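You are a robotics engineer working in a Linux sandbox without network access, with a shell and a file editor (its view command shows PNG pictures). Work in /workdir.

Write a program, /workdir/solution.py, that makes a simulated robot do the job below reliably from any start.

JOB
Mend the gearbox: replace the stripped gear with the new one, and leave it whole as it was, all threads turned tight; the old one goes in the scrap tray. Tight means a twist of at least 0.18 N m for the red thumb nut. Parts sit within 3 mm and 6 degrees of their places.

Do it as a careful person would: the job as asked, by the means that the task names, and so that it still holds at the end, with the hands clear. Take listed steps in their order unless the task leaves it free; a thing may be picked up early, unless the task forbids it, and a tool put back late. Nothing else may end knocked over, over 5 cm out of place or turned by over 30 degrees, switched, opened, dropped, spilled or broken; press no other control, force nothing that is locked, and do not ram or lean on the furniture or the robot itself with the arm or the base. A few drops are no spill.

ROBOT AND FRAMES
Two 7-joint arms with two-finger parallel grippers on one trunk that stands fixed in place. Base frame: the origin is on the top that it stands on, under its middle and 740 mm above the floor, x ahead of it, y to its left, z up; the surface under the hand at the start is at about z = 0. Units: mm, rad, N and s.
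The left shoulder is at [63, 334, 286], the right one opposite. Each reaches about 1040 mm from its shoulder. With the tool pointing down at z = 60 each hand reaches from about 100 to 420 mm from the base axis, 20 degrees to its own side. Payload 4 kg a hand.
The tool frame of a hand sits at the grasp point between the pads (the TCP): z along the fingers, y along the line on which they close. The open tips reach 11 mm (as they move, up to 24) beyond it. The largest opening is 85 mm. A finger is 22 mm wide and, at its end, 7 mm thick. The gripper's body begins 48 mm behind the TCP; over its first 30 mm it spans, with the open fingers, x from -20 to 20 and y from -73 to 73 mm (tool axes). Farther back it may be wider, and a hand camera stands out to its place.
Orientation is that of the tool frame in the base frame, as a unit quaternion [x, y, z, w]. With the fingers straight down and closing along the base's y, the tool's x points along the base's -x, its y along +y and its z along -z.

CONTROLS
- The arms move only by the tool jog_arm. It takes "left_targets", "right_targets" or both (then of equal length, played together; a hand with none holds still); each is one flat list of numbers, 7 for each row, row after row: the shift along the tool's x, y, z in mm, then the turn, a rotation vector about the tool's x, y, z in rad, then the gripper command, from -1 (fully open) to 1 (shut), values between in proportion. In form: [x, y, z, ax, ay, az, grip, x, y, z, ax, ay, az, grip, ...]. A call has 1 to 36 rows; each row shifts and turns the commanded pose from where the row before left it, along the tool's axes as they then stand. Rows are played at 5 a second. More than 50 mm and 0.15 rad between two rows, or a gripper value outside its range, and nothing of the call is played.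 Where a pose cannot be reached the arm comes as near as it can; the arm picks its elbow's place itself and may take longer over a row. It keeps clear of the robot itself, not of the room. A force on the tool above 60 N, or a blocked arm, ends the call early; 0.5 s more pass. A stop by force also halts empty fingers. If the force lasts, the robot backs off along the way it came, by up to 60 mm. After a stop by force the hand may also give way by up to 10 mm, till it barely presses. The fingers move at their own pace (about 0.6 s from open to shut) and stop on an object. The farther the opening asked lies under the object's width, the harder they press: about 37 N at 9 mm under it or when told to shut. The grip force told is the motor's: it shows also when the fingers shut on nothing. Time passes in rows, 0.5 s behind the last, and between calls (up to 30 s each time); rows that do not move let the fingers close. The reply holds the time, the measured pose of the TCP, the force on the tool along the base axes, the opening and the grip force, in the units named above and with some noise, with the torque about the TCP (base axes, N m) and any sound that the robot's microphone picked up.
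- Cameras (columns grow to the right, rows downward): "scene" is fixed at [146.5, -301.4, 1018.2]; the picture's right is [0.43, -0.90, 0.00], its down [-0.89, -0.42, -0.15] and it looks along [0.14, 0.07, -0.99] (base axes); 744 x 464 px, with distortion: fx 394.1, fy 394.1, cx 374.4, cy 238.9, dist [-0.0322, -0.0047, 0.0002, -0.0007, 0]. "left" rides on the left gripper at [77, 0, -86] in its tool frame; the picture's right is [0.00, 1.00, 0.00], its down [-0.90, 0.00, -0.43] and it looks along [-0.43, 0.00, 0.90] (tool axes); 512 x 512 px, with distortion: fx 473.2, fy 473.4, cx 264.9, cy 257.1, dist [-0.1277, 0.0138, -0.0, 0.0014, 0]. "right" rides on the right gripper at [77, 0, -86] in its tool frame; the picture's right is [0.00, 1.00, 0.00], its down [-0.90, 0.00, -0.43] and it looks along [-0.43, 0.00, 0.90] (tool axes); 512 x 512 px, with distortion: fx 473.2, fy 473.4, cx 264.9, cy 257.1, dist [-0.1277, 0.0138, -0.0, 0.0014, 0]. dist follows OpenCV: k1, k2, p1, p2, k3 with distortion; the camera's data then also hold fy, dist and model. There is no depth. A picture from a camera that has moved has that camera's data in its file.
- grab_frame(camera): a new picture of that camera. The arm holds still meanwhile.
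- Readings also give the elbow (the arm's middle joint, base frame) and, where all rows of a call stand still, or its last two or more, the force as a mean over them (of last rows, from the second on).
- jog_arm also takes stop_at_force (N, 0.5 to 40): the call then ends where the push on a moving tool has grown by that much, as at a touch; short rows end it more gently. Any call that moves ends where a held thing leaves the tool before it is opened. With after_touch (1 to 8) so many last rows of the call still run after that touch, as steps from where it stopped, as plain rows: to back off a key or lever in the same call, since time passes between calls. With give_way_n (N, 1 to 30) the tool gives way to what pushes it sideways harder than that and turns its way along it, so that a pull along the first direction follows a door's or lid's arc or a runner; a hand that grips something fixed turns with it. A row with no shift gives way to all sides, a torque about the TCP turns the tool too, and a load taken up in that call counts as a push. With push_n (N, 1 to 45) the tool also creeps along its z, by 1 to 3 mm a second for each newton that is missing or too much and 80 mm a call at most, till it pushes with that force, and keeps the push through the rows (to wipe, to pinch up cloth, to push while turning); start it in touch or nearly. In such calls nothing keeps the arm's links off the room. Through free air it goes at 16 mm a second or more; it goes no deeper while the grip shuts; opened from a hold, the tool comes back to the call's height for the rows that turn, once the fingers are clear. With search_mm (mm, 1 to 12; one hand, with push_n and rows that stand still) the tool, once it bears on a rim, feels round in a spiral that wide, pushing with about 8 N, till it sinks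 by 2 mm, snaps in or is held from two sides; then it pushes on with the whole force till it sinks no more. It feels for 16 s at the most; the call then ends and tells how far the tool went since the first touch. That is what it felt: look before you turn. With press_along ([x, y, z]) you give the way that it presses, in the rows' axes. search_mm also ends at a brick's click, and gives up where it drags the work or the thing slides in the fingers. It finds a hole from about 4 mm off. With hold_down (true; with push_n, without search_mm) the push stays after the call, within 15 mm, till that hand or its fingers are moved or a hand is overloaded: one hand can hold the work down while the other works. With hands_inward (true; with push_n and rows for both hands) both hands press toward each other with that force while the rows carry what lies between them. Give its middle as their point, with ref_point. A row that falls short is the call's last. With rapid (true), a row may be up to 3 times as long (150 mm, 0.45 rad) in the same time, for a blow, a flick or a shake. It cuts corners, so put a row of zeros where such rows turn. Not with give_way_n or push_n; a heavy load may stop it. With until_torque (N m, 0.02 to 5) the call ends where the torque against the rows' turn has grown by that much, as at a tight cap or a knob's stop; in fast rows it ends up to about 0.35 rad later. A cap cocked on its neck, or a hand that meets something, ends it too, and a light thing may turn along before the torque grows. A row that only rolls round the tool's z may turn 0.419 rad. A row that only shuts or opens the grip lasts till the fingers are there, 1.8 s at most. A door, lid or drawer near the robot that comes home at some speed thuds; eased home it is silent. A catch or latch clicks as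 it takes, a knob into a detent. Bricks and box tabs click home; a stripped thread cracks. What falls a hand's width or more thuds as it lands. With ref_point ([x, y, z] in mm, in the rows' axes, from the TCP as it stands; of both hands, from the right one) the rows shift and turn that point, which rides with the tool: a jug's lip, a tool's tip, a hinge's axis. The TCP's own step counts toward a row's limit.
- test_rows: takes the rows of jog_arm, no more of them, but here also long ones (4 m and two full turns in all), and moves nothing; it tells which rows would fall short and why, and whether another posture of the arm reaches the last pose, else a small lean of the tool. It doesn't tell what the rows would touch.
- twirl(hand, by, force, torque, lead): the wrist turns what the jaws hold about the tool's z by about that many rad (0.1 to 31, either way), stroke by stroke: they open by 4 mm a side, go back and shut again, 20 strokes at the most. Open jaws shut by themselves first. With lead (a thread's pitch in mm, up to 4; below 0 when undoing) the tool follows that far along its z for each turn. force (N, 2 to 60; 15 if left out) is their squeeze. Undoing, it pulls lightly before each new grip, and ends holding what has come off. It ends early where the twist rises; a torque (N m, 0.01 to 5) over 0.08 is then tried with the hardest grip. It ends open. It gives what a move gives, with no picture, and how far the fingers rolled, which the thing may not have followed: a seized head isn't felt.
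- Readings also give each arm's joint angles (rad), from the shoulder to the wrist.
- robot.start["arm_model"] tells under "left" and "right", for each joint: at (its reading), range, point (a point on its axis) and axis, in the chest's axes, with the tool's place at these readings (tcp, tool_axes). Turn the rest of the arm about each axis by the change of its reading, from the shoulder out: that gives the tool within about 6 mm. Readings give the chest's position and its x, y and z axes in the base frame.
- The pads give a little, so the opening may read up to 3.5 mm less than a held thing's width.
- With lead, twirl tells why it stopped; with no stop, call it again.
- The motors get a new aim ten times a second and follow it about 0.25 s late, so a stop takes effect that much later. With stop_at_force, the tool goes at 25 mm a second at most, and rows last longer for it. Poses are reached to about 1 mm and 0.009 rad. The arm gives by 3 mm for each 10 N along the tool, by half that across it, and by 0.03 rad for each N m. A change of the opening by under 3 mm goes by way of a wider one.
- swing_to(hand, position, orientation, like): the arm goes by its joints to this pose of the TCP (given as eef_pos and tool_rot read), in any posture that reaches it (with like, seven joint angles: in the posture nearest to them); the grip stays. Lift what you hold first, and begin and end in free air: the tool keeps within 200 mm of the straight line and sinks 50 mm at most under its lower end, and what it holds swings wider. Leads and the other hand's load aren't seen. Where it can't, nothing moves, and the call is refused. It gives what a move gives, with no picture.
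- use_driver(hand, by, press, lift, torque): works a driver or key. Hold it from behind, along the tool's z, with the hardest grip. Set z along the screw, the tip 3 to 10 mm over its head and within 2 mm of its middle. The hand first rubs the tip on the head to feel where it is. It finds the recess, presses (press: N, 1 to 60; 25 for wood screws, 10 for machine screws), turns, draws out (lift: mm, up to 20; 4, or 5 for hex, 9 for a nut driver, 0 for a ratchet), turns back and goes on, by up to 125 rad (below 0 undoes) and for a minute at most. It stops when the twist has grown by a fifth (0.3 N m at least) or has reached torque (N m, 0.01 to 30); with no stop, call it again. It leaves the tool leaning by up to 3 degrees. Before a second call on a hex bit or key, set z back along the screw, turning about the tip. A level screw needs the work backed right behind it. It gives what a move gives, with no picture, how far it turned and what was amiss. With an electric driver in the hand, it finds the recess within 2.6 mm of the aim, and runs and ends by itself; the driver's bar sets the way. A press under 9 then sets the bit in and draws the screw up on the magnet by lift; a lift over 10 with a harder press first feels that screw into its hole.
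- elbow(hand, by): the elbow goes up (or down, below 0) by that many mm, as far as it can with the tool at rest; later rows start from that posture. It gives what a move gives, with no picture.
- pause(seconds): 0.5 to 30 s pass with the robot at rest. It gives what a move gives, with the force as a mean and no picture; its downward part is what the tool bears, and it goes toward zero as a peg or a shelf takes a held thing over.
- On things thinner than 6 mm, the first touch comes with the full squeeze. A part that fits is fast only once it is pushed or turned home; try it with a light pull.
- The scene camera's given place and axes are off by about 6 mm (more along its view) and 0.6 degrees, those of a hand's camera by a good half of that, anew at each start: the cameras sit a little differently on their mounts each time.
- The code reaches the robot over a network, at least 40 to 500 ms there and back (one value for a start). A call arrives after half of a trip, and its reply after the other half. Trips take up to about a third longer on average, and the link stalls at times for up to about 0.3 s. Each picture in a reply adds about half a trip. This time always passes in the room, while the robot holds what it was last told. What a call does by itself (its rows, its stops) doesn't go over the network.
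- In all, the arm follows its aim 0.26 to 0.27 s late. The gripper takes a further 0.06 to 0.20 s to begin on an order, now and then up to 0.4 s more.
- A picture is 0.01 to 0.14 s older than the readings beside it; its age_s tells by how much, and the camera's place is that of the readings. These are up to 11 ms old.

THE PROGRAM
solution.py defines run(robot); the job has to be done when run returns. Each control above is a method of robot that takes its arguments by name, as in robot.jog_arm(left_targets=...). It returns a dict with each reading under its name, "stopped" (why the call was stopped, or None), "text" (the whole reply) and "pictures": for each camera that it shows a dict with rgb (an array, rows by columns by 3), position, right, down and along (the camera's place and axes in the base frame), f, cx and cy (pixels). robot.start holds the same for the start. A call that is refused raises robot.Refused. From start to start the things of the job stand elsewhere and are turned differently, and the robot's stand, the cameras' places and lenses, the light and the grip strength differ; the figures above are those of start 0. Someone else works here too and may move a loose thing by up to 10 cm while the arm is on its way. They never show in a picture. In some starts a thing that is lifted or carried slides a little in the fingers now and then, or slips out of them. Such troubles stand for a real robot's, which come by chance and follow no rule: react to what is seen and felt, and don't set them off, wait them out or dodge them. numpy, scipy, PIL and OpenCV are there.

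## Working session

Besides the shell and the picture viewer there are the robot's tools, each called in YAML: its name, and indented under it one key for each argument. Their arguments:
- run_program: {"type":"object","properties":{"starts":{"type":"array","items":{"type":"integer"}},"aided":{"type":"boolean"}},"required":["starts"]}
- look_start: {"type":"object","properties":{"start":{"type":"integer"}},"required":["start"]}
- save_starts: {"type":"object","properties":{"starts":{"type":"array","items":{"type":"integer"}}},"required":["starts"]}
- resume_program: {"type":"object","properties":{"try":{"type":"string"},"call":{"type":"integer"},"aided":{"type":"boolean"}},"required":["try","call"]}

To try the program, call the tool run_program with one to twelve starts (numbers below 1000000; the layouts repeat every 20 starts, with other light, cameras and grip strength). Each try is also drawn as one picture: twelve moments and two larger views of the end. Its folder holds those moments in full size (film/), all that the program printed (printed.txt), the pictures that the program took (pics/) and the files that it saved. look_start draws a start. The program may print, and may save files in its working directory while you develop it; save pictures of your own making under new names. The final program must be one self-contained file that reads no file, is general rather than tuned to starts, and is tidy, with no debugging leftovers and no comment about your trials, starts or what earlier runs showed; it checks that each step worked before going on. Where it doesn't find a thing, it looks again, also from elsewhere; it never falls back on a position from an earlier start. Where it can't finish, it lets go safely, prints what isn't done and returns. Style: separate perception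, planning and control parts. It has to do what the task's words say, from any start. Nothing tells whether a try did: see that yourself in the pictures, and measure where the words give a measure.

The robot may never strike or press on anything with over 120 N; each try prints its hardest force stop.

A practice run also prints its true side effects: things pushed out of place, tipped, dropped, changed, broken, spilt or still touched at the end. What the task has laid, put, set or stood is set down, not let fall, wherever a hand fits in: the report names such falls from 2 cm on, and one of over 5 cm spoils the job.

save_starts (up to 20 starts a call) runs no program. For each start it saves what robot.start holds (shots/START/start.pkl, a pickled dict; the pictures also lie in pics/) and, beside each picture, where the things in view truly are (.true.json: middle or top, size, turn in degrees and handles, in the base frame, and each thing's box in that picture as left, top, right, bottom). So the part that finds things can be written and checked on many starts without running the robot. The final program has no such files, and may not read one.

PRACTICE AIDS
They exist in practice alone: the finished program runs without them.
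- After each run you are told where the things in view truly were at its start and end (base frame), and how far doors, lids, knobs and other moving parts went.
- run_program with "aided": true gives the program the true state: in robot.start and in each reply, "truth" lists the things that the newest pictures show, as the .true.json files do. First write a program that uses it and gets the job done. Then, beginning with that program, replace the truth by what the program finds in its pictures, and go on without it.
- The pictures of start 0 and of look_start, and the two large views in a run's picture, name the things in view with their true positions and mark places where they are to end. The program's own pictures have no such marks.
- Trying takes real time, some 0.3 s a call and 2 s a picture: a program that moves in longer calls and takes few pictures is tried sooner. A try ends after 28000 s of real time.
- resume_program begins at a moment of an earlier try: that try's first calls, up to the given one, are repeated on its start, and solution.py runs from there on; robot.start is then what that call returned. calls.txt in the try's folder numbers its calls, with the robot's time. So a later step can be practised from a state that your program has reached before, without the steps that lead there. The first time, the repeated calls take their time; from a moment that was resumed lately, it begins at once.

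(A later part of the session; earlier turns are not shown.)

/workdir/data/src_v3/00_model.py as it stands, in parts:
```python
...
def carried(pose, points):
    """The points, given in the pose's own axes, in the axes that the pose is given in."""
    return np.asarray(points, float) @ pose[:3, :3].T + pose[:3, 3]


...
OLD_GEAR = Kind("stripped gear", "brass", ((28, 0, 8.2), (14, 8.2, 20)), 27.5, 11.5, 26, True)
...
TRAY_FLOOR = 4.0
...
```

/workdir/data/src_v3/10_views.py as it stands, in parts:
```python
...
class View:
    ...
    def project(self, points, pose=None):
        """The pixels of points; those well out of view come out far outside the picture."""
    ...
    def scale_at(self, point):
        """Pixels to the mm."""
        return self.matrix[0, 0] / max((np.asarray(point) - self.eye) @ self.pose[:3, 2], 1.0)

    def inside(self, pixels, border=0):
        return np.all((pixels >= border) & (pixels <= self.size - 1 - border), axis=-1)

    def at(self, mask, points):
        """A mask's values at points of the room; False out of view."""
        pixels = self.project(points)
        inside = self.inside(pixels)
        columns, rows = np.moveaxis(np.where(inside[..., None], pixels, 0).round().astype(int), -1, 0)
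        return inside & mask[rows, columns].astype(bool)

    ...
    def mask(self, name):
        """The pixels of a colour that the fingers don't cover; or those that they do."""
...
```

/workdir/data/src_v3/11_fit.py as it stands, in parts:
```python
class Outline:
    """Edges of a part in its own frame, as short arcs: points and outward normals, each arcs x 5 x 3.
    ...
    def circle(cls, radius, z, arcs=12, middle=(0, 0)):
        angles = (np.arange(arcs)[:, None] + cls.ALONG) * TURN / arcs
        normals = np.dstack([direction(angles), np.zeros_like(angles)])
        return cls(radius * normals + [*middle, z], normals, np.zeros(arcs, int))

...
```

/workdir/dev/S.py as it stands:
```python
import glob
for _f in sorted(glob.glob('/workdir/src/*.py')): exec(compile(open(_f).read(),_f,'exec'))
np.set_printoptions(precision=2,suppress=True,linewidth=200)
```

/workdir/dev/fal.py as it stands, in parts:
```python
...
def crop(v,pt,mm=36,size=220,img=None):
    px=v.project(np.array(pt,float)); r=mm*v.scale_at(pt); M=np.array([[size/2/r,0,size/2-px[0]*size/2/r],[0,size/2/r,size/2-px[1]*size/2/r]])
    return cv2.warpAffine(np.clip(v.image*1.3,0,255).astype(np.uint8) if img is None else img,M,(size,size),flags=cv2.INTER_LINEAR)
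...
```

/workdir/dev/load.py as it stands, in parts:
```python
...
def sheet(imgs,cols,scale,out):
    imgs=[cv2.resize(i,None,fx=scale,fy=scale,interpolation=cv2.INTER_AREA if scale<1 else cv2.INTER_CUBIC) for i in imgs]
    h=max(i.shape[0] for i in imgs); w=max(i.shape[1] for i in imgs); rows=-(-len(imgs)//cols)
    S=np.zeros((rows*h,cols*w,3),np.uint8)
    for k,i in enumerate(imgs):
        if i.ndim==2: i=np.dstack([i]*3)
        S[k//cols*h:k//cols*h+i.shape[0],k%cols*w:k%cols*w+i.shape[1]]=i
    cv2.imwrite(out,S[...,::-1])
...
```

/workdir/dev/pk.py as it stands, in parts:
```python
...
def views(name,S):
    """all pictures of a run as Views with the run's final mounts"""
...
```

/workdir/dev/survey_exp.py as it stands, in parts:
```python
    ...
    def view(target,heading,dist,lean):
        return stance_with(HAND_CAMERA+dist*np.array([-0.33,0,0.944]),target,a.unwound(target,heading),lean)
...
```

```bash
cd /workdir; mkdir -p data/r029; for d in runs/029_*; do n=$(basename $d); cp $d/log.txt data/r029/$n.txt; mv $d/pics.pk data/r029/$n.pk; done; cat dev/db.py | head -30; for s in 64 73 78; do python3 dev/lg.py 029 $s | awk '/INJECT stripped/{f=1} f' | head -22; done
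```

```text
import S; from S import *; from pk import *; from load import sheet,ortho
K={k.name:k for k in (NUT,COVER,LONG_SLEEVE,SHORT_SLEEVE,ORANGE_GEAR,GREEN_GEAR,NEW_GEAR,OLD_GEAR)}
TN={NUT:'red thumb nut',COVER:'clear gearbox cover',LONG_SLEEVE:'long sleeve',SHORT_SLEEVE:'short sleeve',ORANGE_GEAR:'orange output gear',GREEN_GEAR:'green gear',NEW_GEAR:'new gear',OLD_GEAR:'stripped gear'}
np.set_printoptions(precision=2,suppress=True,linewidth=200)
def nearest_part(p,kind):
    c=[q for q in p['parts'] if q[0]==kind.name and q[2] is not None]
    return min(c,key=lambda q:np.linalg.norm(q[2][:2,3]-p['tool'][:2,3]))
def truth(p,kind,near):
    c=[t for t in p['truth'] if t['name']==TN[kind]]
    return min(c,key=lambda t:np.linalg.norm(np.array(t['centre'])-near)) if c else None
def rect(v,pose,z,x0,x1,y0,y1,ppm):
    X,Y=np.meshgrid(np.arange(x0,x1,1/ppm),np.arange(y1,y0,-1/ppm)); P=carried(pose,np.dstack([X,Y,np.full_like(X,z)])); px=v.project(P).astype(np.float32)
    return cv2.remap(v.image,px[...,0],px[...,1],cv2.INTER_CUBIC),(v.inside(px,3)&~v.at(v.mask('fingers'),P))
1084.7 #629 INJECT stripped gear row 18 of 19 at [ 237.1 -577.6 95.6] in box [275.6 22.2 95.7]
1085.9 #630 scrap right RAISED Retry('the stripped gear is not in the fingers')
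1088.0 #632 put_aside right -> None
1311.3 #797 locate stripped gear [ 165.1 -606.1 10. ] -> None
1311.3 #797 find stripped gear<astray pose[ 215. -271.4 20.9] y-90.0 t0.0> -> None
1311.3 #797 find result TRUE [239.0, -582.0, 14.0] y-160.0 t0 mine [ 215. -271.4 30.9] t0
1336.9 #805 UNSEEN stripped gear astray d [0. 0.] pose[ 215. -271.4 20.9] y-90.0 t0.0 TRUE [239.0, -582.0, 14.0] y-160.0 t0
1350.5 #818 pick_up left stripped gear<lost pose[ 215. -271.4 20.9] y-90.0 t0.0> RAISED Retry('the fingers did not get hold of the stripped gear')
1384.5 #844 find_on_axis stripped gear<lost pose[ 215. -271.4 20.9] y-90.0 t0.0> -> None
1622.4 #1010 locate stripped gear [ 165.1 -604.1 10. ] -> None
1622.4 #1010 find stripped gear<lost pose[ 215. -271.4 20.9] y-90.0 t0.0> RAISED Retry('the stripped gear was not found')
1622.4 #1010 find result TRUE [239.0, -582.0, 14.0] y-160.0 t0 mine [ 215. -271.4 30.9] t0
1670.7 #1037 find_on_axis stripped gear<lost pose[ 215. -271.4 20.9] y-90.0 t0.0> -> None
1914.8 #1207 locate stripped gear [ 164.9 -606.2 10. ] -> None
1914.8 #1207 find stripped gear<astray pose[ 215. -271.4 20.9] y-90.0 t0.0> -> None
1914.8 #1207 find result TRUE [239.0, -582.0, 14.0] y-160.0 t0 mine [ 215. -271.4 30.9] t0
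1938.9 #1215 UNSEEN stripped gear astray d [0. 0.] pose[ 215. -271.4 20.9] y-90.0 t0.0 TRUE [239.0, -582.0, 14.0] y-160.0 t0
1952.3 #1227 pick_up left stripped gear<lost pose[ 215. -271.4 20.9] y-90.0 t0.0> RAISED Retry('the fingers did not get hold of the stripped gear')
1985.0 #1251 find_on_axis stripped gear<lost pose[ 215. -271.4 20.9] y-90.0 t0.0> -> None
2225.3 #1417 locate stripped gear [ 165.3 -604.8 10. ] -> None
2225.3 #1417 find stripped gear<lost pose[ 215. -271.4 20.9] y-90.0 t0.0> RAISED Retry('the stripped gear was not found')
2225.3 #1417 find result TRUE [239.0, -582.0, 14.0] y-160.0 t0 mine [ 215. -271.4 30.9] t0
1329.3 #675 INJECT stripped gear row 13 of 16 at [220.4 -36.1 96.2] in box [184. 5.4 96.2]
1331.0 #676 scrap right RAISED Retry('the stripped gear is not in the fingers')
1333.8 #678 put_aside right -> None
1573.5 #819 locate stripped gear [240.8 235.7 10. ] -> None
1617.1 #842 locate stripped gear [207.1 71.3 10. ] -> None
1617.1 #842 find stripped gear<astray pose[215. 178.5 21. ] y-90.0 t0.0> -> None
1617.1 #842 find result TRUE [217.0, -23.0, 14.0] y-140.0 t0 mine [215. 178.5 31. ] t0
1632.3 #847 UNSEEN stripped gear astray d [0. 0.] pose[215. 178.5 21. ] y-90.0 t0.0 TRUE [217.0, -23.0, 14.0] y-140.0 t0
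1651.4 #861 pick_up right stripped gear<lost pose[215. 178.5 21. ] y-90.0 t0.0> RAISED Retry('the fingers did not get hold of the stripped gear')
1686.5 #884 find_on_axis stripped gear<lost pose[215. 178.5 21. ] y-90.0 t0.0> -> None
1951.4 #1027 locate stripped gear [240.9 235.6 10. ] -> None
1951.4 #1027 find stripped gear<lost pose[215. 178.5 21. ] y-90.0 t0.0> RAISED Retry('the stripped gear was not found')
1951.4 #1027 find result TRUE [217.0, -23.0, 14.0] y-140.0 t0 mine [215. 178.5 31. ] t0
1999.2 #1051 find_on_axis stripped gear<lost pose[215. 178.5 21. ] y-90.0 t0.0> -> None
2268.6 #1199 locate stripped gear [240.8 235.8 10. ] -> None
2268.6 #1199 find stripped gear<astray pose[215. 178.5 21. ] y-90.0 t0.0> -> None
2268.6 #1199 find result TRUE [217.0, -23.0, 14.0] y-140.0 t0 mine [215. 178.5 31. ] t0
2289.1 #1204 UNSEEN stripped gear astray d [0. 0.] pose[215. 178.5 21. ] y-90.0 t0.0 TRUE [217.0, -23.0, 14.0] y-140.0 t0
2307.5 #1217 pick_up right stripped gear<lost pose[215. 178.5 21. ] y-90.0 t0.0> RAISED Retry('the fingers did not get hold of the stripped gear')
2342.4 #1239 find_on_axis stripped gear<lost pose[215. 178.5 21. ] y-90.0 t0.0> -> None
2608.1 #1383 locate stripped gear [240.8 235.7 10. ] -> None
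2608.1 #1383 find stripped gear<lost pose[215. 178.5 21. ] y-90.0 t0.0> RAISED Retry('the stripped gear was not found')
1261.3 #770 INJECT stripped gear row 10 of 14 at [ 234.5 -224.8 101.1] in box [272.7 19.6 101.1]
1262.5 #771 scrap right RAISED Retry('the stripped gear is not in the fingers')
1264.8 #773 put_aside right -> None
1366.7 #841 reply [-40.2 -97. 328.9] F [0.3 0.9 0.4] w 84.9 left hand out of reach, approached as far as the arm can: row 10 (row 10: the arm would meet the robot's body; short by 6.0 mm and 0.017 rad
1475.3 #929 locate stripped gear [ 163.7 -221.2 10. ] -> None
1475.3 #929 find stripped gear<astray pose[215.1 78.5 21. ] y-90.0 t0.0> -> None
1475.3 #929 find result TRUE [243.0, -220.0, 14.0] y71.0 t180 mine [215.1 78.5 31. ] t0
1517.8 #1062 pick_up right stripped gear<astray pose[215.1 78.5 21. ] y-90.0 t0.0> RAISED Retry('the right hand found no way')
1526.2 #1066 UNSEEN stripped gear astray d [0. 0.] pose[215.1 78.5 21. ] y-90.0 t0.0 TRUE [243.0, -220.0, 14.0] y71.0 t180
1538.2 #1077 pick_up right stripped gear<lost pose[215.1 78.5 21. ] y-90.0 t0.0> RAISED Retry('the fingers did not get hold of the stripped gear')
1569.6 #1100 find_on_axis stripped gear<lost pose[215.1 78.5 21. ] y-90.0 t0.0> -> None
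1688.7 #1166 reply [-66.3 -91.4 325.5] F [0. 0.8 0.5] w 84.9 left hand out of reach, approached as far as the arm can: row 3 (row 3: the arm would meet the robot's body; short by 19.0 mm and 0.052 rad
1796.4 #1255 locate stripped gear [ 168.7 -228. 10. ] -> None
1796.4 #1255 find stripped gear<lost pose[215.1 78.5 21. ] y-90.0 t0.0> RAISED Retry('the stripped gear was not found')
1796.4 #1255 find result TRUE [243.0, -220.0, 14.0] y71.0 t180 mine [215.1 78.5 31. ] t0
1852.1 #1335 find_on_axis [.,.,.] stripped gear<lost pose[215.1 78.5 21. ] y-90.0 t0.0> -> None
1983.5 #1406 reply [-43.1 -94.7 328.1] F [-0.9 -0.1 0.2] w 84.9 left hand out of reach, approached as far as the arm can: row 11 (row 11: the arm would meet the robot's body; short by 38.0 mm and 0.08
2087.7 #1491 locate stripped gear [ 168.5 -229.7 10. ] -> None
2087.7 #1491 find stripped gear<astray pose[215.1 78.5 21. ] y-90.0 t0.0> -> None
2087.7 #1491 find result TRUE [243.0, -220.0, 14.0] y71.0 t180 mine [215.1 78.5 31. ] t0
2118.4 #1554 reply [247.5 -4.3 171.9] F [0.1 0.1 0.1] w 40.0 right hand out of reach, approached as far as the arm can: row 11 (row 11: the arm would meet the robot's body; short by 6.0 mm and 0.07 ra
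2128.0 #1558 pick_up right stripped gear<astray pose[215.1 78.5 21. ] y-90.0 t0.0> RAISED Retry('the right hand found no way')
```

```bash
cd /workdir; for s in 61 76; do cat data/r029/029_start$s.txt | awk '/INJECT green/{f=1} f' | grep -v "close_views\|test_rows\|fit_silh" | sed 's/  */ /g' | cut -c1-190 | head -16; echo; done; for s in 63 68; do cat data/r029/029_start$s.txt | awk '/INJECT long/{f=1} f' | grep -v "close_views\|test_rows\|fit_silh\|> None$" | sed 's/  */ /g' | cut -c1-190 | head -9; echo; done;  cat data/r029/029_start74.txt | awk '/INJECT short/{n++} n>1' | grep -v "close_views\|test_rows\|fit_silh\|> None$" | sed 's/  */ /g' | cut -c1-190 | head -9
```

```text
1168.0 #720 INJECT green gear row 7 of 12 at [ 241.3 -233.3 124.5] in box [-18.8 26.3 124.6]
1169.2 #721 insert left RAISED Retry('the green gear is not in the fingers')
1171.4 #723 put_aside left -> None
1201.7 #747 find_on_axis green gear<lost pose[ 242.7 -233.7 90.2] y-106.5 t0.5> -> None
1246.5 #774 locate green gear [ 342.6 -178.8 10. ] -> pose[ 340. -180.8 13.4] y0.0 t0.0
1246.5 #774 find green gear<astray pose[ 340. -180.8 13.4] y0.0 t0.0> -> None
1246.5 #774 find result TRUE [341.0, -183.0, 12.0] y-55.0 t169 mine [ 340. -180.8 23.4] t0
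1260.1 #780 UNSEEN green gear astray d [0. 0.] pose[ 340. -180.8 13.4] y0.0 t0.0 TRUE [341.0, -183.0, 12.0] y-55.0 t169
1273.8 #793 pick_up left green gear<lost pose[ 340. -180.8 13.4] y0.0 t0.0> RAISED Retry('the fingers did not get hold of the green gear')
1305.6 #819 locate green gear [ 338.6 -180. 10. ] -> pose[ 340. -180.7 13.3] y0.0 t0.0
1506.1 #954 find green gear<astray pose[ 215. -257.9 31.9] y-90.0 t0.0> -> None
1506.1 #954 find result TRUE [341.0, -183.0, 12.0] y-55.0 t169 mine [ 215. -257.9 41.9] t0
1523.5 #961 UNSEEN green gear astray d [0. 0.] pose[ 215. -257.9 31.9] y-90.0 t0.0 TRUE [341.0, -183.0, 12.0] y-55.0 t169
1537.4 #974 pick_up left green gear<lost pose[ 215. -257.9 31.9] y-90.0 t0.0> RAISED Retry('the fingers did not get hold of the green gear')
1569.3 #998 find_on_axis green gear<lost pose[ 215. -257.9 31.9] y-90.0 t0.0> -> None
1619.0 #1026 locate green gear [ 343.2 -177.9 10. ] -> pose[ 339.9 -180.8 13.1] y0.0 t0.0

 897.9 #476 INJECT green gear row 3 of 11 at [282.5 86.5 113.9] in box [ 37.2 73.6 113.9]
 899.3 #477 park right 0.00 [] RAISED Retry('the green gear is not in the fingers')
 902.0 #479 put_aside right -> None
 935.9 #502 find_on_axis green gear<lost pose[282.1 85.7 78.3] y-113.1 t0.3> -> None
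 989.3 #529 locate green gear [295.9 64.5 10. ] -> pose[294.7 67.9 13.1] y0.0 t0.0
 989.3 #529 find green gear<astray pose[294.7 67.9 13.1] y0.0 t0.0> -> None
 989.3 #529 find result TRUE [297.0, 67.0, 13.0] y176.0 t168 mine [294.7 67.9 23.1] t0
1005.9 #535 UNSEEN green gear astray d [0. 0.] pose[294.7 67.9 13.1] y0.0 t0.0 TRUE [297.0, 67.0, 13.0] y176.0 t168
1017.8 #544 pick_up right green gear<lost pose[294.7 67.9 13.1] y0.0 t0.0> RAISED Retry('the fingers did not get hold of the green gear')
1047.8 #566 find_on_axis green gear<lost pose[294.7 67.9 13.1] y0.0 t0.0> -> None
1106.7 #595 locate green gear [295. 65. 10.] -> pose[294.7 67.9 13.3] y0.0 t0.0
1315.9 #717 find green gear<astray pose[252.6 160.7 32. ] y-135.0 t0.0> -> None
1315.9 #717 find result TRUE [297.0, 67.0, 13.0] y176.0 t168 mine [252.6 160.7 42. ] t0
1337.1 #727 UNSEEN green gear astray d [0. 0.] pose[252.6 160.7 32. ] y-135.0 t0.0 TRUE [297.0, 67.0, 13.0] y176.0 t168
1352.2 #739 pick_up right green gear<lost pose[252.6 160.7 32. ] y-135.0 t0.0> RAISED Retry('the fingers did not get hold of the green gear')
1383.7 #761 find_on_axis green gear<lost pose[252.6 160.7 32. ] y-135.0 t0.0> -> None

1162.2 #694 INJECT long sleeve row 10 of 12 at [ 215.1 -221.1 127.2] in box [-30.9 0.1 127.2]
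1163.4 #695 insert left RAISED Retry('the long sleeve is not in the fingers')
1804.4 #1096 locate long sleeve [ 151.8 -184. 12.8] -> pose[ 136.4 -179.5 7.5] y29.4 t85.6
1804.4 #1096 find result TRUE [150.0, -171.0, 10.0] y167.0 t105 mine [ 149.1 -179.8 8.4] t86
1804.4 #1096 turn_over long sleeve<lost pose[ 136.4 -179.5 7.5] y29.4 t85.6> RAISED Retry('no hand can take hold of the fallen long sleeve')
2304.4 #1411 locate long sleeve [ 149.3 -178.7 12.8] -> pose[ 136.5 -179.2 7.6] y-31.6 t85.8
2757.0 #1672 locate long sleeve [ 167.3 -197.3 12.8] -> pose[ 136.3 -179.5 8.5] y29.3 t89.5
2757.0 #1672 find result TRUE [150.0, -171.0, 10.0] y167.0 t105 mine [ 215. -221.4 53.8] t0
2768.3 #1678 UNSEEN long sleeve astray d [0. 0.] pose[ 215. -221.4 41. ] y-90.1 t0.0 TRUE [150.0, -171.0, 10.0] y167.0 t105

 764.6 #368 INJECT long sleeve row 3 of 9 at [ 174.3 -190.2 117.9] in box [-111.9 -40.6 117.9]
 766.0 #369 park left 0.00 [] RAISED Retry('the long sleeve is not in the fingers')
 874.5 #433 locate [.,.,.] long sleeve [ 4.7 -293.4 12.8] -> pose[ -5.2 -295.4 9.9] y-24.6 t68.6
 874.5 #433 find result TRUE [7.0, -294.0, 7.0] y-85.0 t90 mine [ 6. -291.5 14.6] t69
 874.5 #433 turn_over long sleeve<lost pose[ -5.2 -295.4 9.9] y-24.6 t68.6> RAISED Retry('no hand can take hold of the fallen long sleeve')
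 926.3 #462 locate [.,.,.] long sleeve [ 4.9 -293.3 12.8] -> pose[ -4.5 -295.5 10. ] y-21.9 t65.2
1134.5 #587 locate long sleeve [ 304.8 -203.2 12.8] -> pose[ 260.4 -203.7 4.8] y-144.0 t39.5
1134.5 #587 find result TRUE [7.0, -294.0, 7.0] y-85.0 t90 mine [ 262.3 -211.6 14.6] t40
1134.5 #587 turn_over long sleeve<lost pose[ 260.4 -203.7 4.8] y-144.0 t39.5> RAISED Retry('no hand can take hold of the fallen long sleeve')

1688.2 #905 INJECT short sleeve row 6 of 12 at [ 249.6 -286.2 113.4] in box [-15.8 34.6 113.4]
1689.7 #906 insert left RAISED Retry('the short sleeve is not in the fingers')
1878.6 #1020 locate short sleeve [387.2 -67.7 7.2] -> pose[392.7 -65.1 9.7] y0.0 t0.0
1957.8 #1067 locate short sleeve [292.4 -62.9 7.2] -> pose[296.7 -64.7 9.8] y0.0 t0.0
2002.8 #1093 locate short sleeve [ 340.7 -137.4 7.2] -> pose[ 343.6 -136.8 9.5] y0.0 t0.0
2145.7 #1171 locate short sleeve [ 235.5 -231.2 7.2] -> pose[ 248.8 -227.3 25.9] y-167.6 t89.0
2145.7 #1171 find result TRUE [242.0, -230.0, 25.0] y114.0 t90 mine [ 242.3 -230.4 26. ] t89
2145.7 #1171 turn_over short sleeve<lost pose[ 248.8 -227.3 25.9] y-167.6 t89.0> RAISED Retry('no hand can take hold of the fallen short sleeve')
2237.0 #1223 locate short sleeve [297.5 -53.9 7.2] -> pose[296.6 -64.8 9.6] y0.0 t0.0
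```

```bash
cd /workdir; cat dev/pk.py dev/a1.py; for s in 60 62 66 71 74 78 73; do python3 dev/lg.py 029 $s | grep "==\|INJECT\|find result\|turn_over\|in the way\|get hold" | sed 's/^[0-9.]* #//' | cut -c1-150 | awk '!(/stripped/ && n++>2)' | head -24; done
```

```text
import pickle,cv2,numpy as np,glob
def pics(run):
    out=[]; f=open(run if run.endswith('.pk') else f'/workdir/runs/{run}/pics.pk','rb')
    while True:
        try: out.append(pickle.load(f))
        except Exception: return out
def rgb(p): return cv2.imdecode(p['pic']['rgb'],1)
import os
def run_pics(name): return pics(glob.glob(f'/workdir/data/*/{name}.pk')[0])
RUNS=sorted(os.path.basename(f)[:-3] for f in glob.glob('/workdir/data/runs/*.pk'))
def views(name,S):
    """all pictures of a run as Views with the run's final mounts"""
    P=run_pics(name); cams={k:S.Camera() for k in ('scene','left','right')}
    for p in P:
        if p['mount'] is not None and not np.allclose(p['mount'],np.eye(4)): cams[p['cam']].mount=p['mount']; cams[p['cam']].calibrated=True
    for side in ('left','right'):
        Q=[p for p in P if p['cam']==side]
        if not Q: continue
        if 'on_tool' in Q[0]: cams[side].on_tool=Q[0]['on_tool']; continue
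        X=np.median([np.linalg.inv(p['tool'])@S.camera_pose(p['pic']) for p in Q],0); X=cams[side].on_tool=S.rigid(X[:3,3],S.Rotation.from_matrix(X[:3,:3]).as_rotvec())
        for p in Q: p['tool']=S.camera_pose(p['pic'])@np.linalg.inv(X)
    for p in P:
        q=dict(p['pic']); q['rgb']=rgb(p); p['view']=S.View(q,cams[p['cam']],p['tool'],p['width']); p['run']=name
    return P
from db import *
import pickle,glob,os
"""collect groups of close views of fallen parts"""
out=[]
for f in sorted(glob.glob('/workdir/data/r02[3-7]/*.pk')+glob.glob('/workdir/data/drops/*.pk')):
    name=os.path.basename(f)[:-3]; P=run_pics(name); groups=[]; prev=None
    for p in P:
        if p['tag'].endswith('close_views') and 'find:' in p['tag']:
            kind=p['tag'].split('find:')[1].split('/')[0]
            if prev is None or prev['n']!=p['n']-1 or len(groups[-1][1])>=5: groups.append((kind,[]))
            groups[-1][1].append(p); prev=p
    seen=[]
    for kind,G in groups:
        T=[t for p in G for t in p['truth'] if t['name']==TN[K[kind]]]
        eye=np.mean([p['tool'][:2,3] for p in G],0)
        T=[t for t in T if np.linalg.norm(np.array(t['centre'][:2])-eye)<60]
        if not T: continue
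        t=min(T,key=lambda t:np.linalg.norm(np.array(t['centre'][:2])-eye))
        if any(k==kind and np.allclose(c,t['centre'],atol=2) for k,c in seen): continue
        seen.append((kind,t['centre'])); out.append(dict(run=name,kind=kind,truth=t,pics=G)); print(len(out)-1,name,kind,t['centre'],t['yaw'],t['tilt'],len(G),'on_tool' in G[0])
pickle.dump(out,open('/workdir/data/fallen.pkl','wb'))
== 029_start60
 706.8 #330 park left 0.00 [] RAISED Retry('something is in the way of the cover')
 913.1 #454 INJECT stripped gear row 9 of 14 at [ 431.5 -306. 106.1] in box [219.5 23.7 106.1]
 955.0 #482 find result TRUE [403.0, -260.0, 10.0] y-47.0 t0 mine [ 401.4 -261.2 10. ] t0
648 INJECT long sleeve row 3 of 9 at [ 226.6 -188. 114.4] in box [ -8.8 -37.8 114.4]
701 find result TRUE [227.0, -241.0, 7.0] y-115.0 t90 mine [ 226.7 -240.9 7.9] t88
727 turn_over long sleeve<lost pose[ 174.2 -231.6 25.6] y159.2 t179.9> -> None
752 find result TRUE [173.0, -231.0, 13.0] y-179.0 t180 mine [ 236.1 -145.3 58.3] t0
769 pick_up left long sleeve<lost pose[ 236.1 -145.3 45.5] y-45.0 t0.0> RAISED Retry('the fingers did not get hold of the long sleeve')
821 find result TRUE [173.0, -231.0, 13.0] y-179.0 t180 mine [ 173.1 -231.1 12.8] t0
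== 029_start62
 582.2 #325 INJECT cover row 12 of 18 at [ 377.9 -287. 135.7] in box [334.7 163.1 135.7]
 614.4 #353 find result TRUE [371.0, -252.0, 15.0] y-83.0 t0 mine [ 369.9 -240.3 14.5] t0
 670.5 #394 find result TRUE [215.0, 78.0, 54.0] y-78.0 t0 mine [214.8 78.1 53.7] t0
 762.3 #460 INJECT orange gear row 9 of 19 at [ 362. -224.1 141.5] in box [271.8 147.2 141.5]
 795.3 #488 find result TRUE [372.0, -196.0, 26.0] y-60.0 t0 mine [ 372. -195.6 26. ] t0
 855.6 #526 INJECT green gear row 2 of 15 at [243.1 23.5 122.2] in box [ 24.3 28.1 122.2]
 947.8 #582 find result TRUE [384.0, -70.0, 10.0] y-101.0 t0 mine [383.9 -69.5 10. ] t0
== 029_start66
 352.0 #211 INJECT thumb nut row 14 of 16 at [176.4 56.1 99.5] in box [-166.9 99.4 99.5]
 391.6 #241 find result TRUE [177.0, 58.0, 9.0] y101.0 t0 mine [176.7 58.4 9. ] t0
 958.2 #561 INJECT green gear row 7 of 9 at [ 228.4 -135.3 130.3] in box [ 5.2 0.8 130.3]
613 find result TRUE [118.0, -166.0, 10.0] y68.0 t0 mine [ 117.8 -166.3 10. ] t0
696 pick_up left long sleeve<lost pose[ 343.4 -234.3 0. ] y-62.9 t0.0> RAISED Retry('the fingers did not get hold of the long sleeve')
723 find result TRUE [330.0, -288.0, 13.0] y-65.0 t0 mine [ 330.1 -288.1 12.8] t0
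782 INJECT short sleeve row 1 of 17 at [ 329.2 -265.8 95.7] in box [168.8 -20.2 95.7]
836 find result TRUE [296.0, -279.0, 7.0] y-46.0 t0 mine [ 295.7 -279.5 7.2] t0
== 029_start71
 637.0 #353 INJECT long sleeve row 3 of 12 at [ 234.4 -186.3 116.7] in box [ -4.5 -31. 116.7]
 715.2 #409 find result TRUE [140.0, -210.0, 7.0] y-46.0 t90 mine [ 139.6 -210.3 9.3] t81
 758.8 #436 turn_over long sleeve<table pose[ 218.7 -254.2 0. ] y-20.6 t0.0> -> None
 917.5 #562 INJECT new gear row 1 of 9 at [ 220.2 -284.8 104. ] in box [ 55. -110.8 104. ]
 952.9 #591 find result TRUE [213.0, -323.0, 10.0] y-20.0 t0 mine [ 213. -322.5 10. ] t0
== 029_start74
 834.8 #391 INJECT short sleeve row 0 of 9 at [ 214.5 -306.7 120.1] in box [ 4.7 -0.6 120.1]
 875.4 #417 find result TRUE [215.0, -308.0, 59.0] y-104.0 t0 mine [ 215.2 -307.7 59.3] t0
 952.1 #463 INJECT orange gear row 13 of 17 at [442.1 28.5 115.2] in box [-330.4 227.3 115.2]
 994.6 #492 find result TRUE [438.0, 0.0, 21.0] y-61.0 t0 mine [438.4 -0.3 21. ] t0
565 INJECT stripped gear row 3 of 23 at [ 329.4 -220.6 98.9] in box [-81.3 114.4 98.9]
598 find result TRUE [371.0, -208.0, 18.0] y-153.0 t19 mine [ 370.6 -206.9 19.2] t21
622 turn_over stripped gear<table pose[ 394.3 -303.1 0. ] y-49.7 t0.0> -> None
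760 INJECT orange gear row 9 of 16 at [ 300.3 -271.7 136.3] in box [-30.3 85.3 136.3]
809 find result TRUE [328.0, -243.0, 21.0] y-73.0 t0 mine [ 328. -242.7 21. ] t0
905 INJECT short sleeve row 6 of 12 at [ 249.6 -286.2 113.4] in box [-15.8 34.6 113.4]
1171 find result TRUE [242.0, -230.0, 25.0] y114.0 t90 mine [ 242.3 -230.4 26. ] t89
1171 turn_over short sleeve<lost pose[ 248.8 -227.3 25.9] y-167.6 t89.0> RAISED Retry('no hand can take hold of the fallen short sleeve')
1484 find result TRUE [242.0, -230.0, 25.0] y114.0 t90 mine [ 242.4 -230.2 25.8] t89
1484 turn_over short sleeve<lost pose[ 235.8 -233.3 25.6] y12.7 t88.7> RAISED Retry('no hand can take hold of the fallen short sleeve')
1806 find result TRUE [242.0, -230.0, 25.0] y114.0 t90 mine [ 215.1 -307.8 59.3] t0
1822 pick_up left short sleeve<lost pose[ 215.1 -307.8 52. ] y-90.0 t0.0> RAISED Retry('the fingers did not get hold of the short sleeve')
2081 find result TRUE [242.0, -230.0, 25.0] y114.0 t90 mine [ 224. -318.8 47.9] t0
2081 turn_over short sleeve<lost pose[ 224. -318.8 40.7] y0.0 t0.0> RAISED Retry('no hand can take hold of the fallen short sleeve')
2388 find result TRUE [242.0, -230.0, 25.0] y114.0 t90 mine [ 229.9 -314.6 13.7] t19
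2388 turn_over short sleeve<lost pose[ 231.2 -312.5 6.8] y139.1 t19.4> RAISED Retry('no hand can take hold of the fallen short sleeve')
2720 find result TRUE [242.0, -230.0, 25.0] y114.0 t90 mine [ 229.9 -314.6 13.7] t19
2993 find result TRUE [242.0, -230.0, 25.0] y114.0 t90 mine [ 242.4 -230.1 25.9] t89
2993 turn_over short sleeve<lost pose[ 235.8 -233.2 25.9] y42.4 t89.5> RAISED Retry('no hand can take hold of the fallen short sleeve')
== 029_start78
 601.1 #334 park right 0.00 [] RAISED Retry('something is in the way of the cover')
 674.0 #390 INJECT short sleeve row 4 of 10 at [286.9 -49.6 109.1] in box [ 97.4 71.9 109.1]
 781.7 #465 find result TRUE [353.0, -1.0, 7.0] y-150.0 t90 mine [352.8 -0.9 7.6] t89
 817.0 #485 turn_over short sleeve<lost pose[ 303.1 -113.9 7.5] y-168.8 t89.1> -> None
 960.9 #587 find result TRUE [340.0, -58.0, 7.0] y-98.0 t90 mine [340.5 -57.8 7.5] t90
618 turn_over short sleeve<table pose[ 367.7 -155.4 0. ] y-86.5 t0.0> -> None
641 INJECT orange gear row 7 of 13 at [163.1 161.2 141.9] in box [-113.3 -52.1 141.9]
670 find result TRUE [192.0, 179.0, 16.0] y162.0 t123 mine [191.7 179. 17.9] t122
696 turn_over orange gear<lost pose[401.5 137.5 25.2] y6.5 t62.3> -> None
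728 find result TRUE [400.0, 137.0, 21.0] y161.0 t0 mine [399.9 137.2 21. ] t0
770 INJECT stripped gear row 10 of 14 at [ 234.5 -224.8 101.1] in box [272.7 19.6 101.1]
929 find result TRUE [243.0, -220.0, 14.0] y71.0 t180 mine [215.1 78.5 31. ] t0
1077 pick_up right stripped gear<lost pose[215.1 78.5 21. ] y-90.0 t0.0> RAISED Retry('the fingers did not get hold of the stripped gear')
1255 find result TRUE [243.0, -220.0, 14.0] y71.0 t180 mine [215.1 78.5 31. ] t0
1491 find result TRUE [243.0, -220.0, 14.0] y71.0 t180 mine [215.1 78.5 31. ] t0
1573 pick_up right stripped gear<lost pose[215.1 78.5 21. ] y-90.0 t0.0> RAISED Retry('the fingers did not get hold of the stripped gear')
1749 find result TRUE [243.0, -220.0, 14.0] y71.0 t180 mine [215.1 78.5 31. ] t0
== 029_start73
 823.5 #393 INJECT long sleeve row 0 of 8 at [214.5 178.1 127.8] in box [-30.2 -0.5 127.8]
 863.7 #419 find result TRUE [215.0, 179.0, 54.0] y-86.0 t0 mine [215.4 178.5 53.8] t0
 930.5 #459 INJECT short sleeve row 7 of 11 at [345. -39.9 91.9] in box [187.7 130. 91.9]
512 find result TRUE [317.0, -46.0, 7.0] y47.0 t90 mine [317. -45.9 7.6] t89
605 find result TRUE [344.0, -39.0, 7.0] y-100.0 t180 mine [344.2 -38.8 7.2] t0
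675 INJECT stripped gear row 13 of 16 at [220.4 -36.1 96.2] in box [184. 5.4 96.2]
842 find result TRUE [217.0, -23.0, 14.0] y-140.0 t0 mine [215. 178.5 31. ] t0
861 pick_up right stripped gear<lost pose[215. 178.5 21. ] y-90.0 t0.0> RAISED Retry('the fingers did not get hold of the stripped gear')
1027 find result TRUE [217.0, -23.0, 14.0] y-140.0 t0 mine [215. 178.5 31. ] t0
1199 find result TRUE [217.0, -23.0, 14.0] y-140.0 t0 mine [215. 178.5 31. ] t0
1217 pick_up right stripped gear<lost pose[215. 178.5 21. ] y-90.0 t0.0> RAISED Retry('the fingers did not get hold of the stripped gear')
1383 find result TRUE [217.0, -23.0, 14.0] y-140.0 t0 mine [215. 178.5 31. ] t0
1554 find result TRUE [217.0, -23.0, 14.0] y-140.0 t0 mine [215. 178.5 31. ] t0
1738 find result TRUE [217.0, -23.0, 14.0] y-140.0 t0 mine [215. 178.5 31. ] t0
```

```bash
cd /workdir; sed -i 's/r02\[3-7\]/r02[3-9]/' dev/a1.py; cd dev; python3 a1.py | awk '$2 !~ /027/' | cut -c1-90; cd ..; grep -h -B7 "in the way of the cover" data/r029/029_start60.txt data/r029/029_start78.txt | sed 's/  */ /g' | cut -c1-200
```

```text
0 023_start15 thumb nut [343.0, -41.0, 13.0] 143.0 90 5 False
1 024_start0 long sleeve [479.0, -97.0, 13.0] -49.0 0 4 False
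2 024_start13 thumb nut [215.0, 56.0, 81.0] -90.0 0 5 False
3 024_start13 thumb nut [345.0, -112.0, 9.0] 103.0 0 5 False
4 024_start15 long sleeve [320.0, -213.0, 13.0] -91.0 0 5 False
5 024_start15 orange gear [429.0, -43.0, 21.0] -98.0 0 5 False
6 024_start15 thumb nut [311.0, 37.0, 9.0] -175.0 0 5 False
7 024_start7 new gear [57.0, 180.0, 10.0] -120.0 0 5 False
8 024_start7 cover [452.0, -280.0, 15.0] -170.0 0 5 False
9 025_start13 orange gear [324.0, -89.0, 17.0] -98.0 123 5 False
10 025_start13 orange gear [266.0, -183.0, 21.0] 110.0 0 5 False
11 025_start16 thumb nut [249.0, 304.0, 9.0] -32.0 0 5 False
12 026_start23 thumb nut [372.0, -90.0, 9.0] 114.0 180 5 True
13 026_start23 thumb nut [225.0, -63.0, 9.0] 117.0 180 5 True
14 026_start23 thumb nut [296.0, -62.0, 9.0] 102.0 180 5 True
15 026_start23 thumb nut [295.0, -65.0, 9.0] 127.0 180 5 True
16 026_start23 thumb nut [293.0, -62.0, 9.0] 135.0 180 5 True
17 026_start25 orange gear [379.0, 23.0, 26.0] -54.0 0 5 True
18 026_start28 cover [215.0, -302.0, 82.0] -90.0 0 5 True
19 026_start28 stripped gear [379.0, -321.0, 10.0] -171.0 0 3 True
20 026_start28 cover [478.0, 85.0, 15.0] 148.0 0 5 True
21 026_start28 cover [427.0, 104.0, 15.0] 145.0 0 5 True
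22 026_start30 long sleeve [199.0, -65.0, 13.0] -89.0 0 5 True
23 026_start33 green gear [463.0, -79.0, 10.0] -133.0 0 5 True
24 026_start33 orange gear [184.0, -216.0, 21.0] -122.0 0 5 True
25 026_start33 cover [498.0, -250.0, 15.0] 35.0 0 5 True
108 029_start60 stripped gear [403.0, -260.0, 10.0] -47.0 0 5 True
109 029_start60 long sleeve [227.0, -241.0, 7.0] -115.0 90 5 True
110 029_start60 long sleeve [173.0, -231.0, 13.0] -179.0 180 5 True
111 029_start61 stripped gear [355.0, -465.0, 10.0] -132.0 0 5 True
112 029_start61 new gear [272.0, -117.0, 12.0] -178.0 4 5 True
113 029_start61 green gear [341.0, -183.0, 12.0] -55.0 169 5 True
114 029_start61 green gear [334.0, -183.0, 12.0] -61.0 170 5 True
115 029_start62 cover [371.0, -252.0, 15.0] -83.0 0 5 True
116 029_start62 long sleeve [215.0, 78.0, 54.0] -78.0 0 5 True
117 029_start62 orange gear [372.0, -196.0, 26.0] -60.0 0 5 True
118 029_start62 green gear [384.0, -70.0, 10.0] -101.0 0 3 True
119 029_start63 short sleeve [270.0, -89.0, 7.0] -87.0 0 5 True
120 029_start63 long sleeve [150.0, -171.0, 10.0] 167.0 105 5 True
121 029_start64 thumb nut [338.0, -51.0, 9.0] 170.0 180 5 True
122 029_start64 thumb nut [314.0, -114.0, 13.0] 15.0 90 5 True
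123 029_start66 thumb nut [177.0, 58.0, 9.0] 101.0 0 5 True
124 029_start66 green gear [118.0, -166.0, 10.0] 68.0 0 5 True
125 029_start66 long sleeve [330.0, -288.0, 13.0] -65.0 0 5 True
126 029_start66 short sleeve [296.0, -279.0, 7.0] -46.0 0 5 True
127 029_start71 long sleeve [140.0, -210.0, 7.0] -46.0 90 5 True
128 029_start71 new gear [213.0, -323.0, 10.0] -20.0 0 5 True
129 029_start73 long sleeve [215.0, 179.0, 54.0] -86.0 0 5 True
130 029_start73 short sleeve [317.0, -46.0, 7.0] 47.0 90 5 True
131 029_start73 short sleeve [344.0, -39.0, 7.0] -100.0 180 5 True
132 029_start74 short sleeve [215.0, -308.0, 59.0] -104.0 0 5 True
133 029_start74 orange gear [438.0, 0.0, 21.0] -61.0 0 5 True
134 029_start74 stripped gear [371.0, -208.0, 18.0] -153.0 19 5 True
135 029_start74 orange gear [328.0, -243.0, 21.0] -73.0 0 5 True
136 029_start74 short sleeve [242.0, -230.0, 25.0] 114.0 90 5 True
137 029_start76 long sleeve [223.0, 248.0, 13.0] -49.0 0 5 True
138 029_start76 green gear [297.0, 67.0, 13.0] 176.0 168 5 True
139 029_start78 short sleeve [353.0, -1.0, 7.0] -150.0 90 5 True
140 029_start78 short sleeve [340.0, -58.0, 7.0] -98.0 90 5 True
141 029_start78 orange gear [192.0, 179.0, 16.0] 162.0 123 5 True
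142 029_start78 orange gear [400.0, 137.0, 21.0] 161.0 0 5 True
 666.5 #306 reply [320.6 -16.6 29.4] F [-0.6 -0.4 -0.1] w 25.2 stopped in row 12 (left hand): touch
 672.2 #311 seen thumb nut table d [ 0.2 -0.6] pose[320.8 -16.4 0. ] y-62.3 t0.0 TRUE [321.0, -16.0, 9.0] y26.0 t0
 672.2 #311 park left 0.00 -> None
 672.2 #311 bring thumb nut<table pose[320.8 -16.4 0. ] y-62.3 t0.0> table -> None
 678.8 #315 seen cover seat d [-0. -0.4] pose[ 250.8 -159.2 67. ] y-45.0 t0.0 TRUE [260.0, -168.0, 82.0] y-45.0 t0
 694.0 #324 pick_up left cover<hand pose[ 250.8 -159.2 67. ] y-45.0 t0.0> -> None
 705.5 #329 reply [272.8 126.9 47.7] F [-0.3 -1.1 0.5] w 21.2 stopped in row 7 (left hand): touch
 706.8 #330 park left 0.00 [] RAISED Retry('something is in the way of the cover')
--
 570.3 #308 reply [343.7 79.5 29.5] F [ 0.1 -0.6 0.8] w 25.9 stopped in row 7 (right hand): touch
 574.7 #313 seen thumb nut table d [1.2 0.5] pose[344.7 79.9 0. ] y-125.4 t0.0 TRUE [345.0, 80.0, 9.0] y-35.0 t0
 574.7 #313 park right 0.00 -> None
 574.7 #313 bring thumb nut<table pose[344.7 79.9 0. ] y-125.4 t0.0> table -> None
 580.1 #318 seen cover seat d [ 0.5 -0.5] pose[215.6 59.7 67. ] y-90.1 t0.0 TRUE [215.0, 48.0, 82.0] y-90.0 t0
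 593.8 #329 pick_up right cover<hand pose[215.6 59.7 67. ] y-90.1 t0.0> -> None
 600.1 #333 reply [ 416.7 -231.7 49.6] F [-0.5 -0.2 1.1] w 21.2 stopped in row 7 (right hand): touch
 601.1 #334 park right 0.00 [] RAISED Retry('something is in the way of the cover')
```

```bash
cd /workdir/dev; cat > b1.py <<'EOF'
from fal import *
ims=[]
for run,pt in (('029_start64',(239,-582,14)),('029_start73',(217,-23,14)),('029_start78',(243,-220,14))):
    P=[p for p in views(run,S) if 'find:stripped' in p['tag']]
    P=[p for p in P if p['view'].inside(p['view'].project(np.array(pt,float)),60)]
    P.sort(key=lambda p:-p['view'].scale_at(pt)); P=P[:1]+P[len(P)//4:len(P)//4+1]+P[len(P)*3//4:len(P)*3//4+1]
    for p in P:
        v=p['view']; ims.append(crop(v,pt,80,260))
        sm=cv2.GaussianBlur(v.image,(0,0),0.8); r,g,b=np.moveaxis(np.log(sm+4),2,0)
        ims.append(crop(v,pt,80,260,img=np.clip(np.dstack([(r-g)*400,(g-b)*160,0*r]),0,255).astype(np.uint8)))
        for name,q in (('gear',np.array(pt)+[18,0,-2]),('floor',carried(p['tray'],(-40,35,4))),('floor',carried(p['tray'],(40,-35,4)))):
            x,y=v.project(q).round().astype(int).clip(0,511); print(run,name,'redness %.2f yellowness %.2f level %.0f'%((r-g)[y,x],(g-b)[y,x],sm[y,x].max()),end=' | ')
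        print()
sheet(ims,6,1,'/tmp/f.png')
EOF
python3 b1.py
```

```text
029_start64 gear redness 0.38 yellowness 0.70 level 70 | 029_start64 floor redness 0.41 yellowness 1.09 level 111 | 029_start64 floor redness 0.04 yellowness 0.06 level 26 | 
029_start64 gear redness 0.30 yellowness 0.55 level 128 | 029_start64 floor redness 0.39 yellowness 1.21 level 132 | 029_start64 floor redness 0.31 yellowness 0.95 level 160 | 
029_start64 gear redness 0.28 yellowness 0.82 level 200 | 029_start64 floor redness 0.04 yellowness 0.06 level 131 | 029_start64 floor redness 0.26 yellowness 0.92 level 94 | 
029_start73 gear redness 0.37 yellowness 0.74 level 76 | 029_start73 floor redness 0.45 yellowness 1.92 level 78 | 029_start73 floor redness 0.37 yellowness 1.32 level 136 | 
029_start73 gear redness 0.25 yellowness 0.45 level 155 | 029_start73 floor redness 0.27 yellowness 0.71 level 191 | 029_start73 floor redness 0.27 yellowness 0.66 level 185 | 
029_start73 gear redness 0.40 yellowness 0.68 level 63 | 029_start73 floor redness -0.16 yellowness -0.15 level 102 | 029_start73 floor redness 0.30 yellowness 0.71 level 127 | 
029_start78 gear redness 0.33 yellowness 0.64 level 107 | 029_start78 floor redness 0.38 yellowness 1.28 level 129 | 029_start78 floor redness 0.34 yellowness 0.62 level 103 | 
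029_start78 gear redness 0.29 yellowness 0.56 level 172 | 029_start78 floor redness 0.32 yellowness 1.27 level 192 | 029_start78 floor redness 0.33 yellowness 0.95 level 186 | 
029_start78 gear redness 0.27 yellowness 0.43 level 93 | 029_start78 floor redness 0.22 yellowness 1.02 level 77 | 029_start78 floor redness 0.02 yellowness -0.08 level 27 | 
```

View /tmp/f.png

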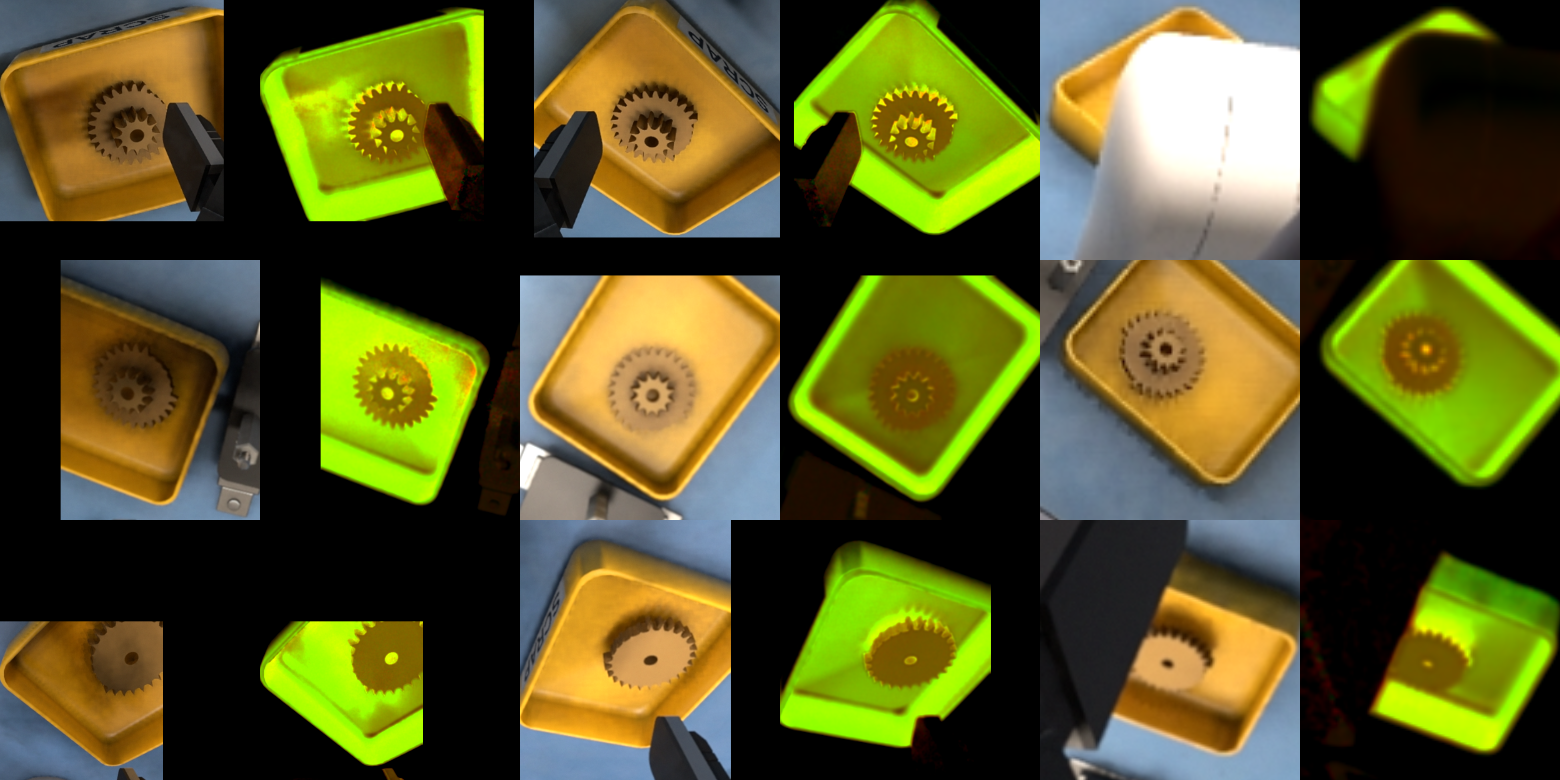

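```bash
cd /workdir/dev; cat > b2.py <<'EOF'
from fal import *
def contrast(view,tray,kind=OLD_GEAR):
    spots=carried(tray,[(x,y,TRAY_FLOOR+10) for x in range(-36,37,4) for y in range(-26,27,4)])
    red,green,blue=np.moveaxis(np.log(cv2.GaussianBlur(view.image,(0,0),1.0)+4),2,0)
    yellow=(green-blue)/np.maximum(red-blue,0.2)
    def values(radii):
        pts=spots[:,None]+np.vstack([Outline.circle(r,0).points.reshape(-1,3) for r in radii])
        px=view.project(pts); ok=view.at(view.mask('brass'),pts)
        val=map_coordinates(yellow,[px[...,1],px[...,0]],order=0,mode='nearest')
        return np.where(ok,val,np.nan),ok.mean(axis=1)
    a,sa=values((16,20)); b,sb=values((34,))
    ok=(sa>0.7)&(sb>0.5)
    if not ok.any(): return None
    c=np.nanpercentile(b[ok],30,axis=1)-np.nanpercentile(a[ok],70,axis=1); i=np.argmax(c)
    return c[i],spots[ok][i]
import glob,os
for f in sorted(glob.glob('../data/r029/*.pk')+glob.glob('../data/r026/*.pk')):
    run=os.path.basename(f)[:-3]; P=views(run,S); full=[]; empty=[]
    for p in P:
        v=p['view']
        if p['tray'] is None or p['cam']=='scene' or p['load'] or not v.camera.calibrated: continue
        T=[t for t in p['truth'] if t['name']=='scrap tray' and 'centre' in t]
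        if not T or np.linalg.norm(np.array(T[0]['centre'][:2])-p['tray'][:2,3])>8: continue
        if v.scale_at(p['tray'][:3,3])<1.1 or not v.inside(v.project(p['tray'][:3,3]),60): continue
        G=[t for t in p['truth'] if t['name']=='stripped gear' and np.linalg.norm(np.array(t['centre'][:2])-p['tray'][:2,3])<50]
        r=contrast(v,p['tray'])
        if r is None: continue
        (full if G else empty).append(round(r[0]*100))
    print(run,'full',sorted(full)[::max(1,len(full)//8)],'empty',sorted(empty)[::-1][:8],flush=True)
EOF
python3 b2.py
```

```text
026_start20 full [6, 6] empty []
026_start21 full [10, 10] empty []
026_start23 full [] empty []
026_start24 full [10, 10] empty []
026_start25 full [10, 10] empty []
026_start26 full [9, 9] empty []
026_start28 full [8, 9] empty []
026_start29 full [0, 5, 6, 12] empty [2, 2]
026_start30 full [9, 9, 10, 11, 12, 12, 13] empty [0]
026_start31 full [5, 5] empty []
026_start33 full [1, 12, 13, 14] empty [0, -1]
026_start36 full [12, 12, 14, 15] empty [0]
029_start60 full [5, 5] empty [2, 2, 2, 1]
029_start61 full [8, 9, 9, 9, 9, 9, 15, 15, 15, 15] empty [2]
029_start62 full [0, 4, 13, 13, 14] empty [2, 1, 1, 0, 0, 0, 0]
029_start63 full [0, 2, 8, 10, 10, 12, 14, 14, 15] empty []
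029_start64 full [8, 8, 8, 8, 8, 8, 8, 11, 12] empty []
029_start66 full [5, 8, 10, 11, 11, 16] empty []
029_start68 full [] empty [3, 2, 2, 2, 2, 1, 1, 1]
029_start71 full [5, 5] empty []
029_start73 full [7, 9, 9, 12, 12, 12, 13, 14, 14, 15] empty [2, 2, 2, 1, 1, 0]
029_start74 full [6, 7, 7, 7, 7, 7, 7, 7, 8, 9] empty []
029_start76 full [] empty [3, 2, 2, 2, 2, 2, 2, 2]
029_start78 full [3, 4, 4, 4, 5, 9, 12, 12, 12, 13, 13, 15] empty [1, 1, 1, 0]
```

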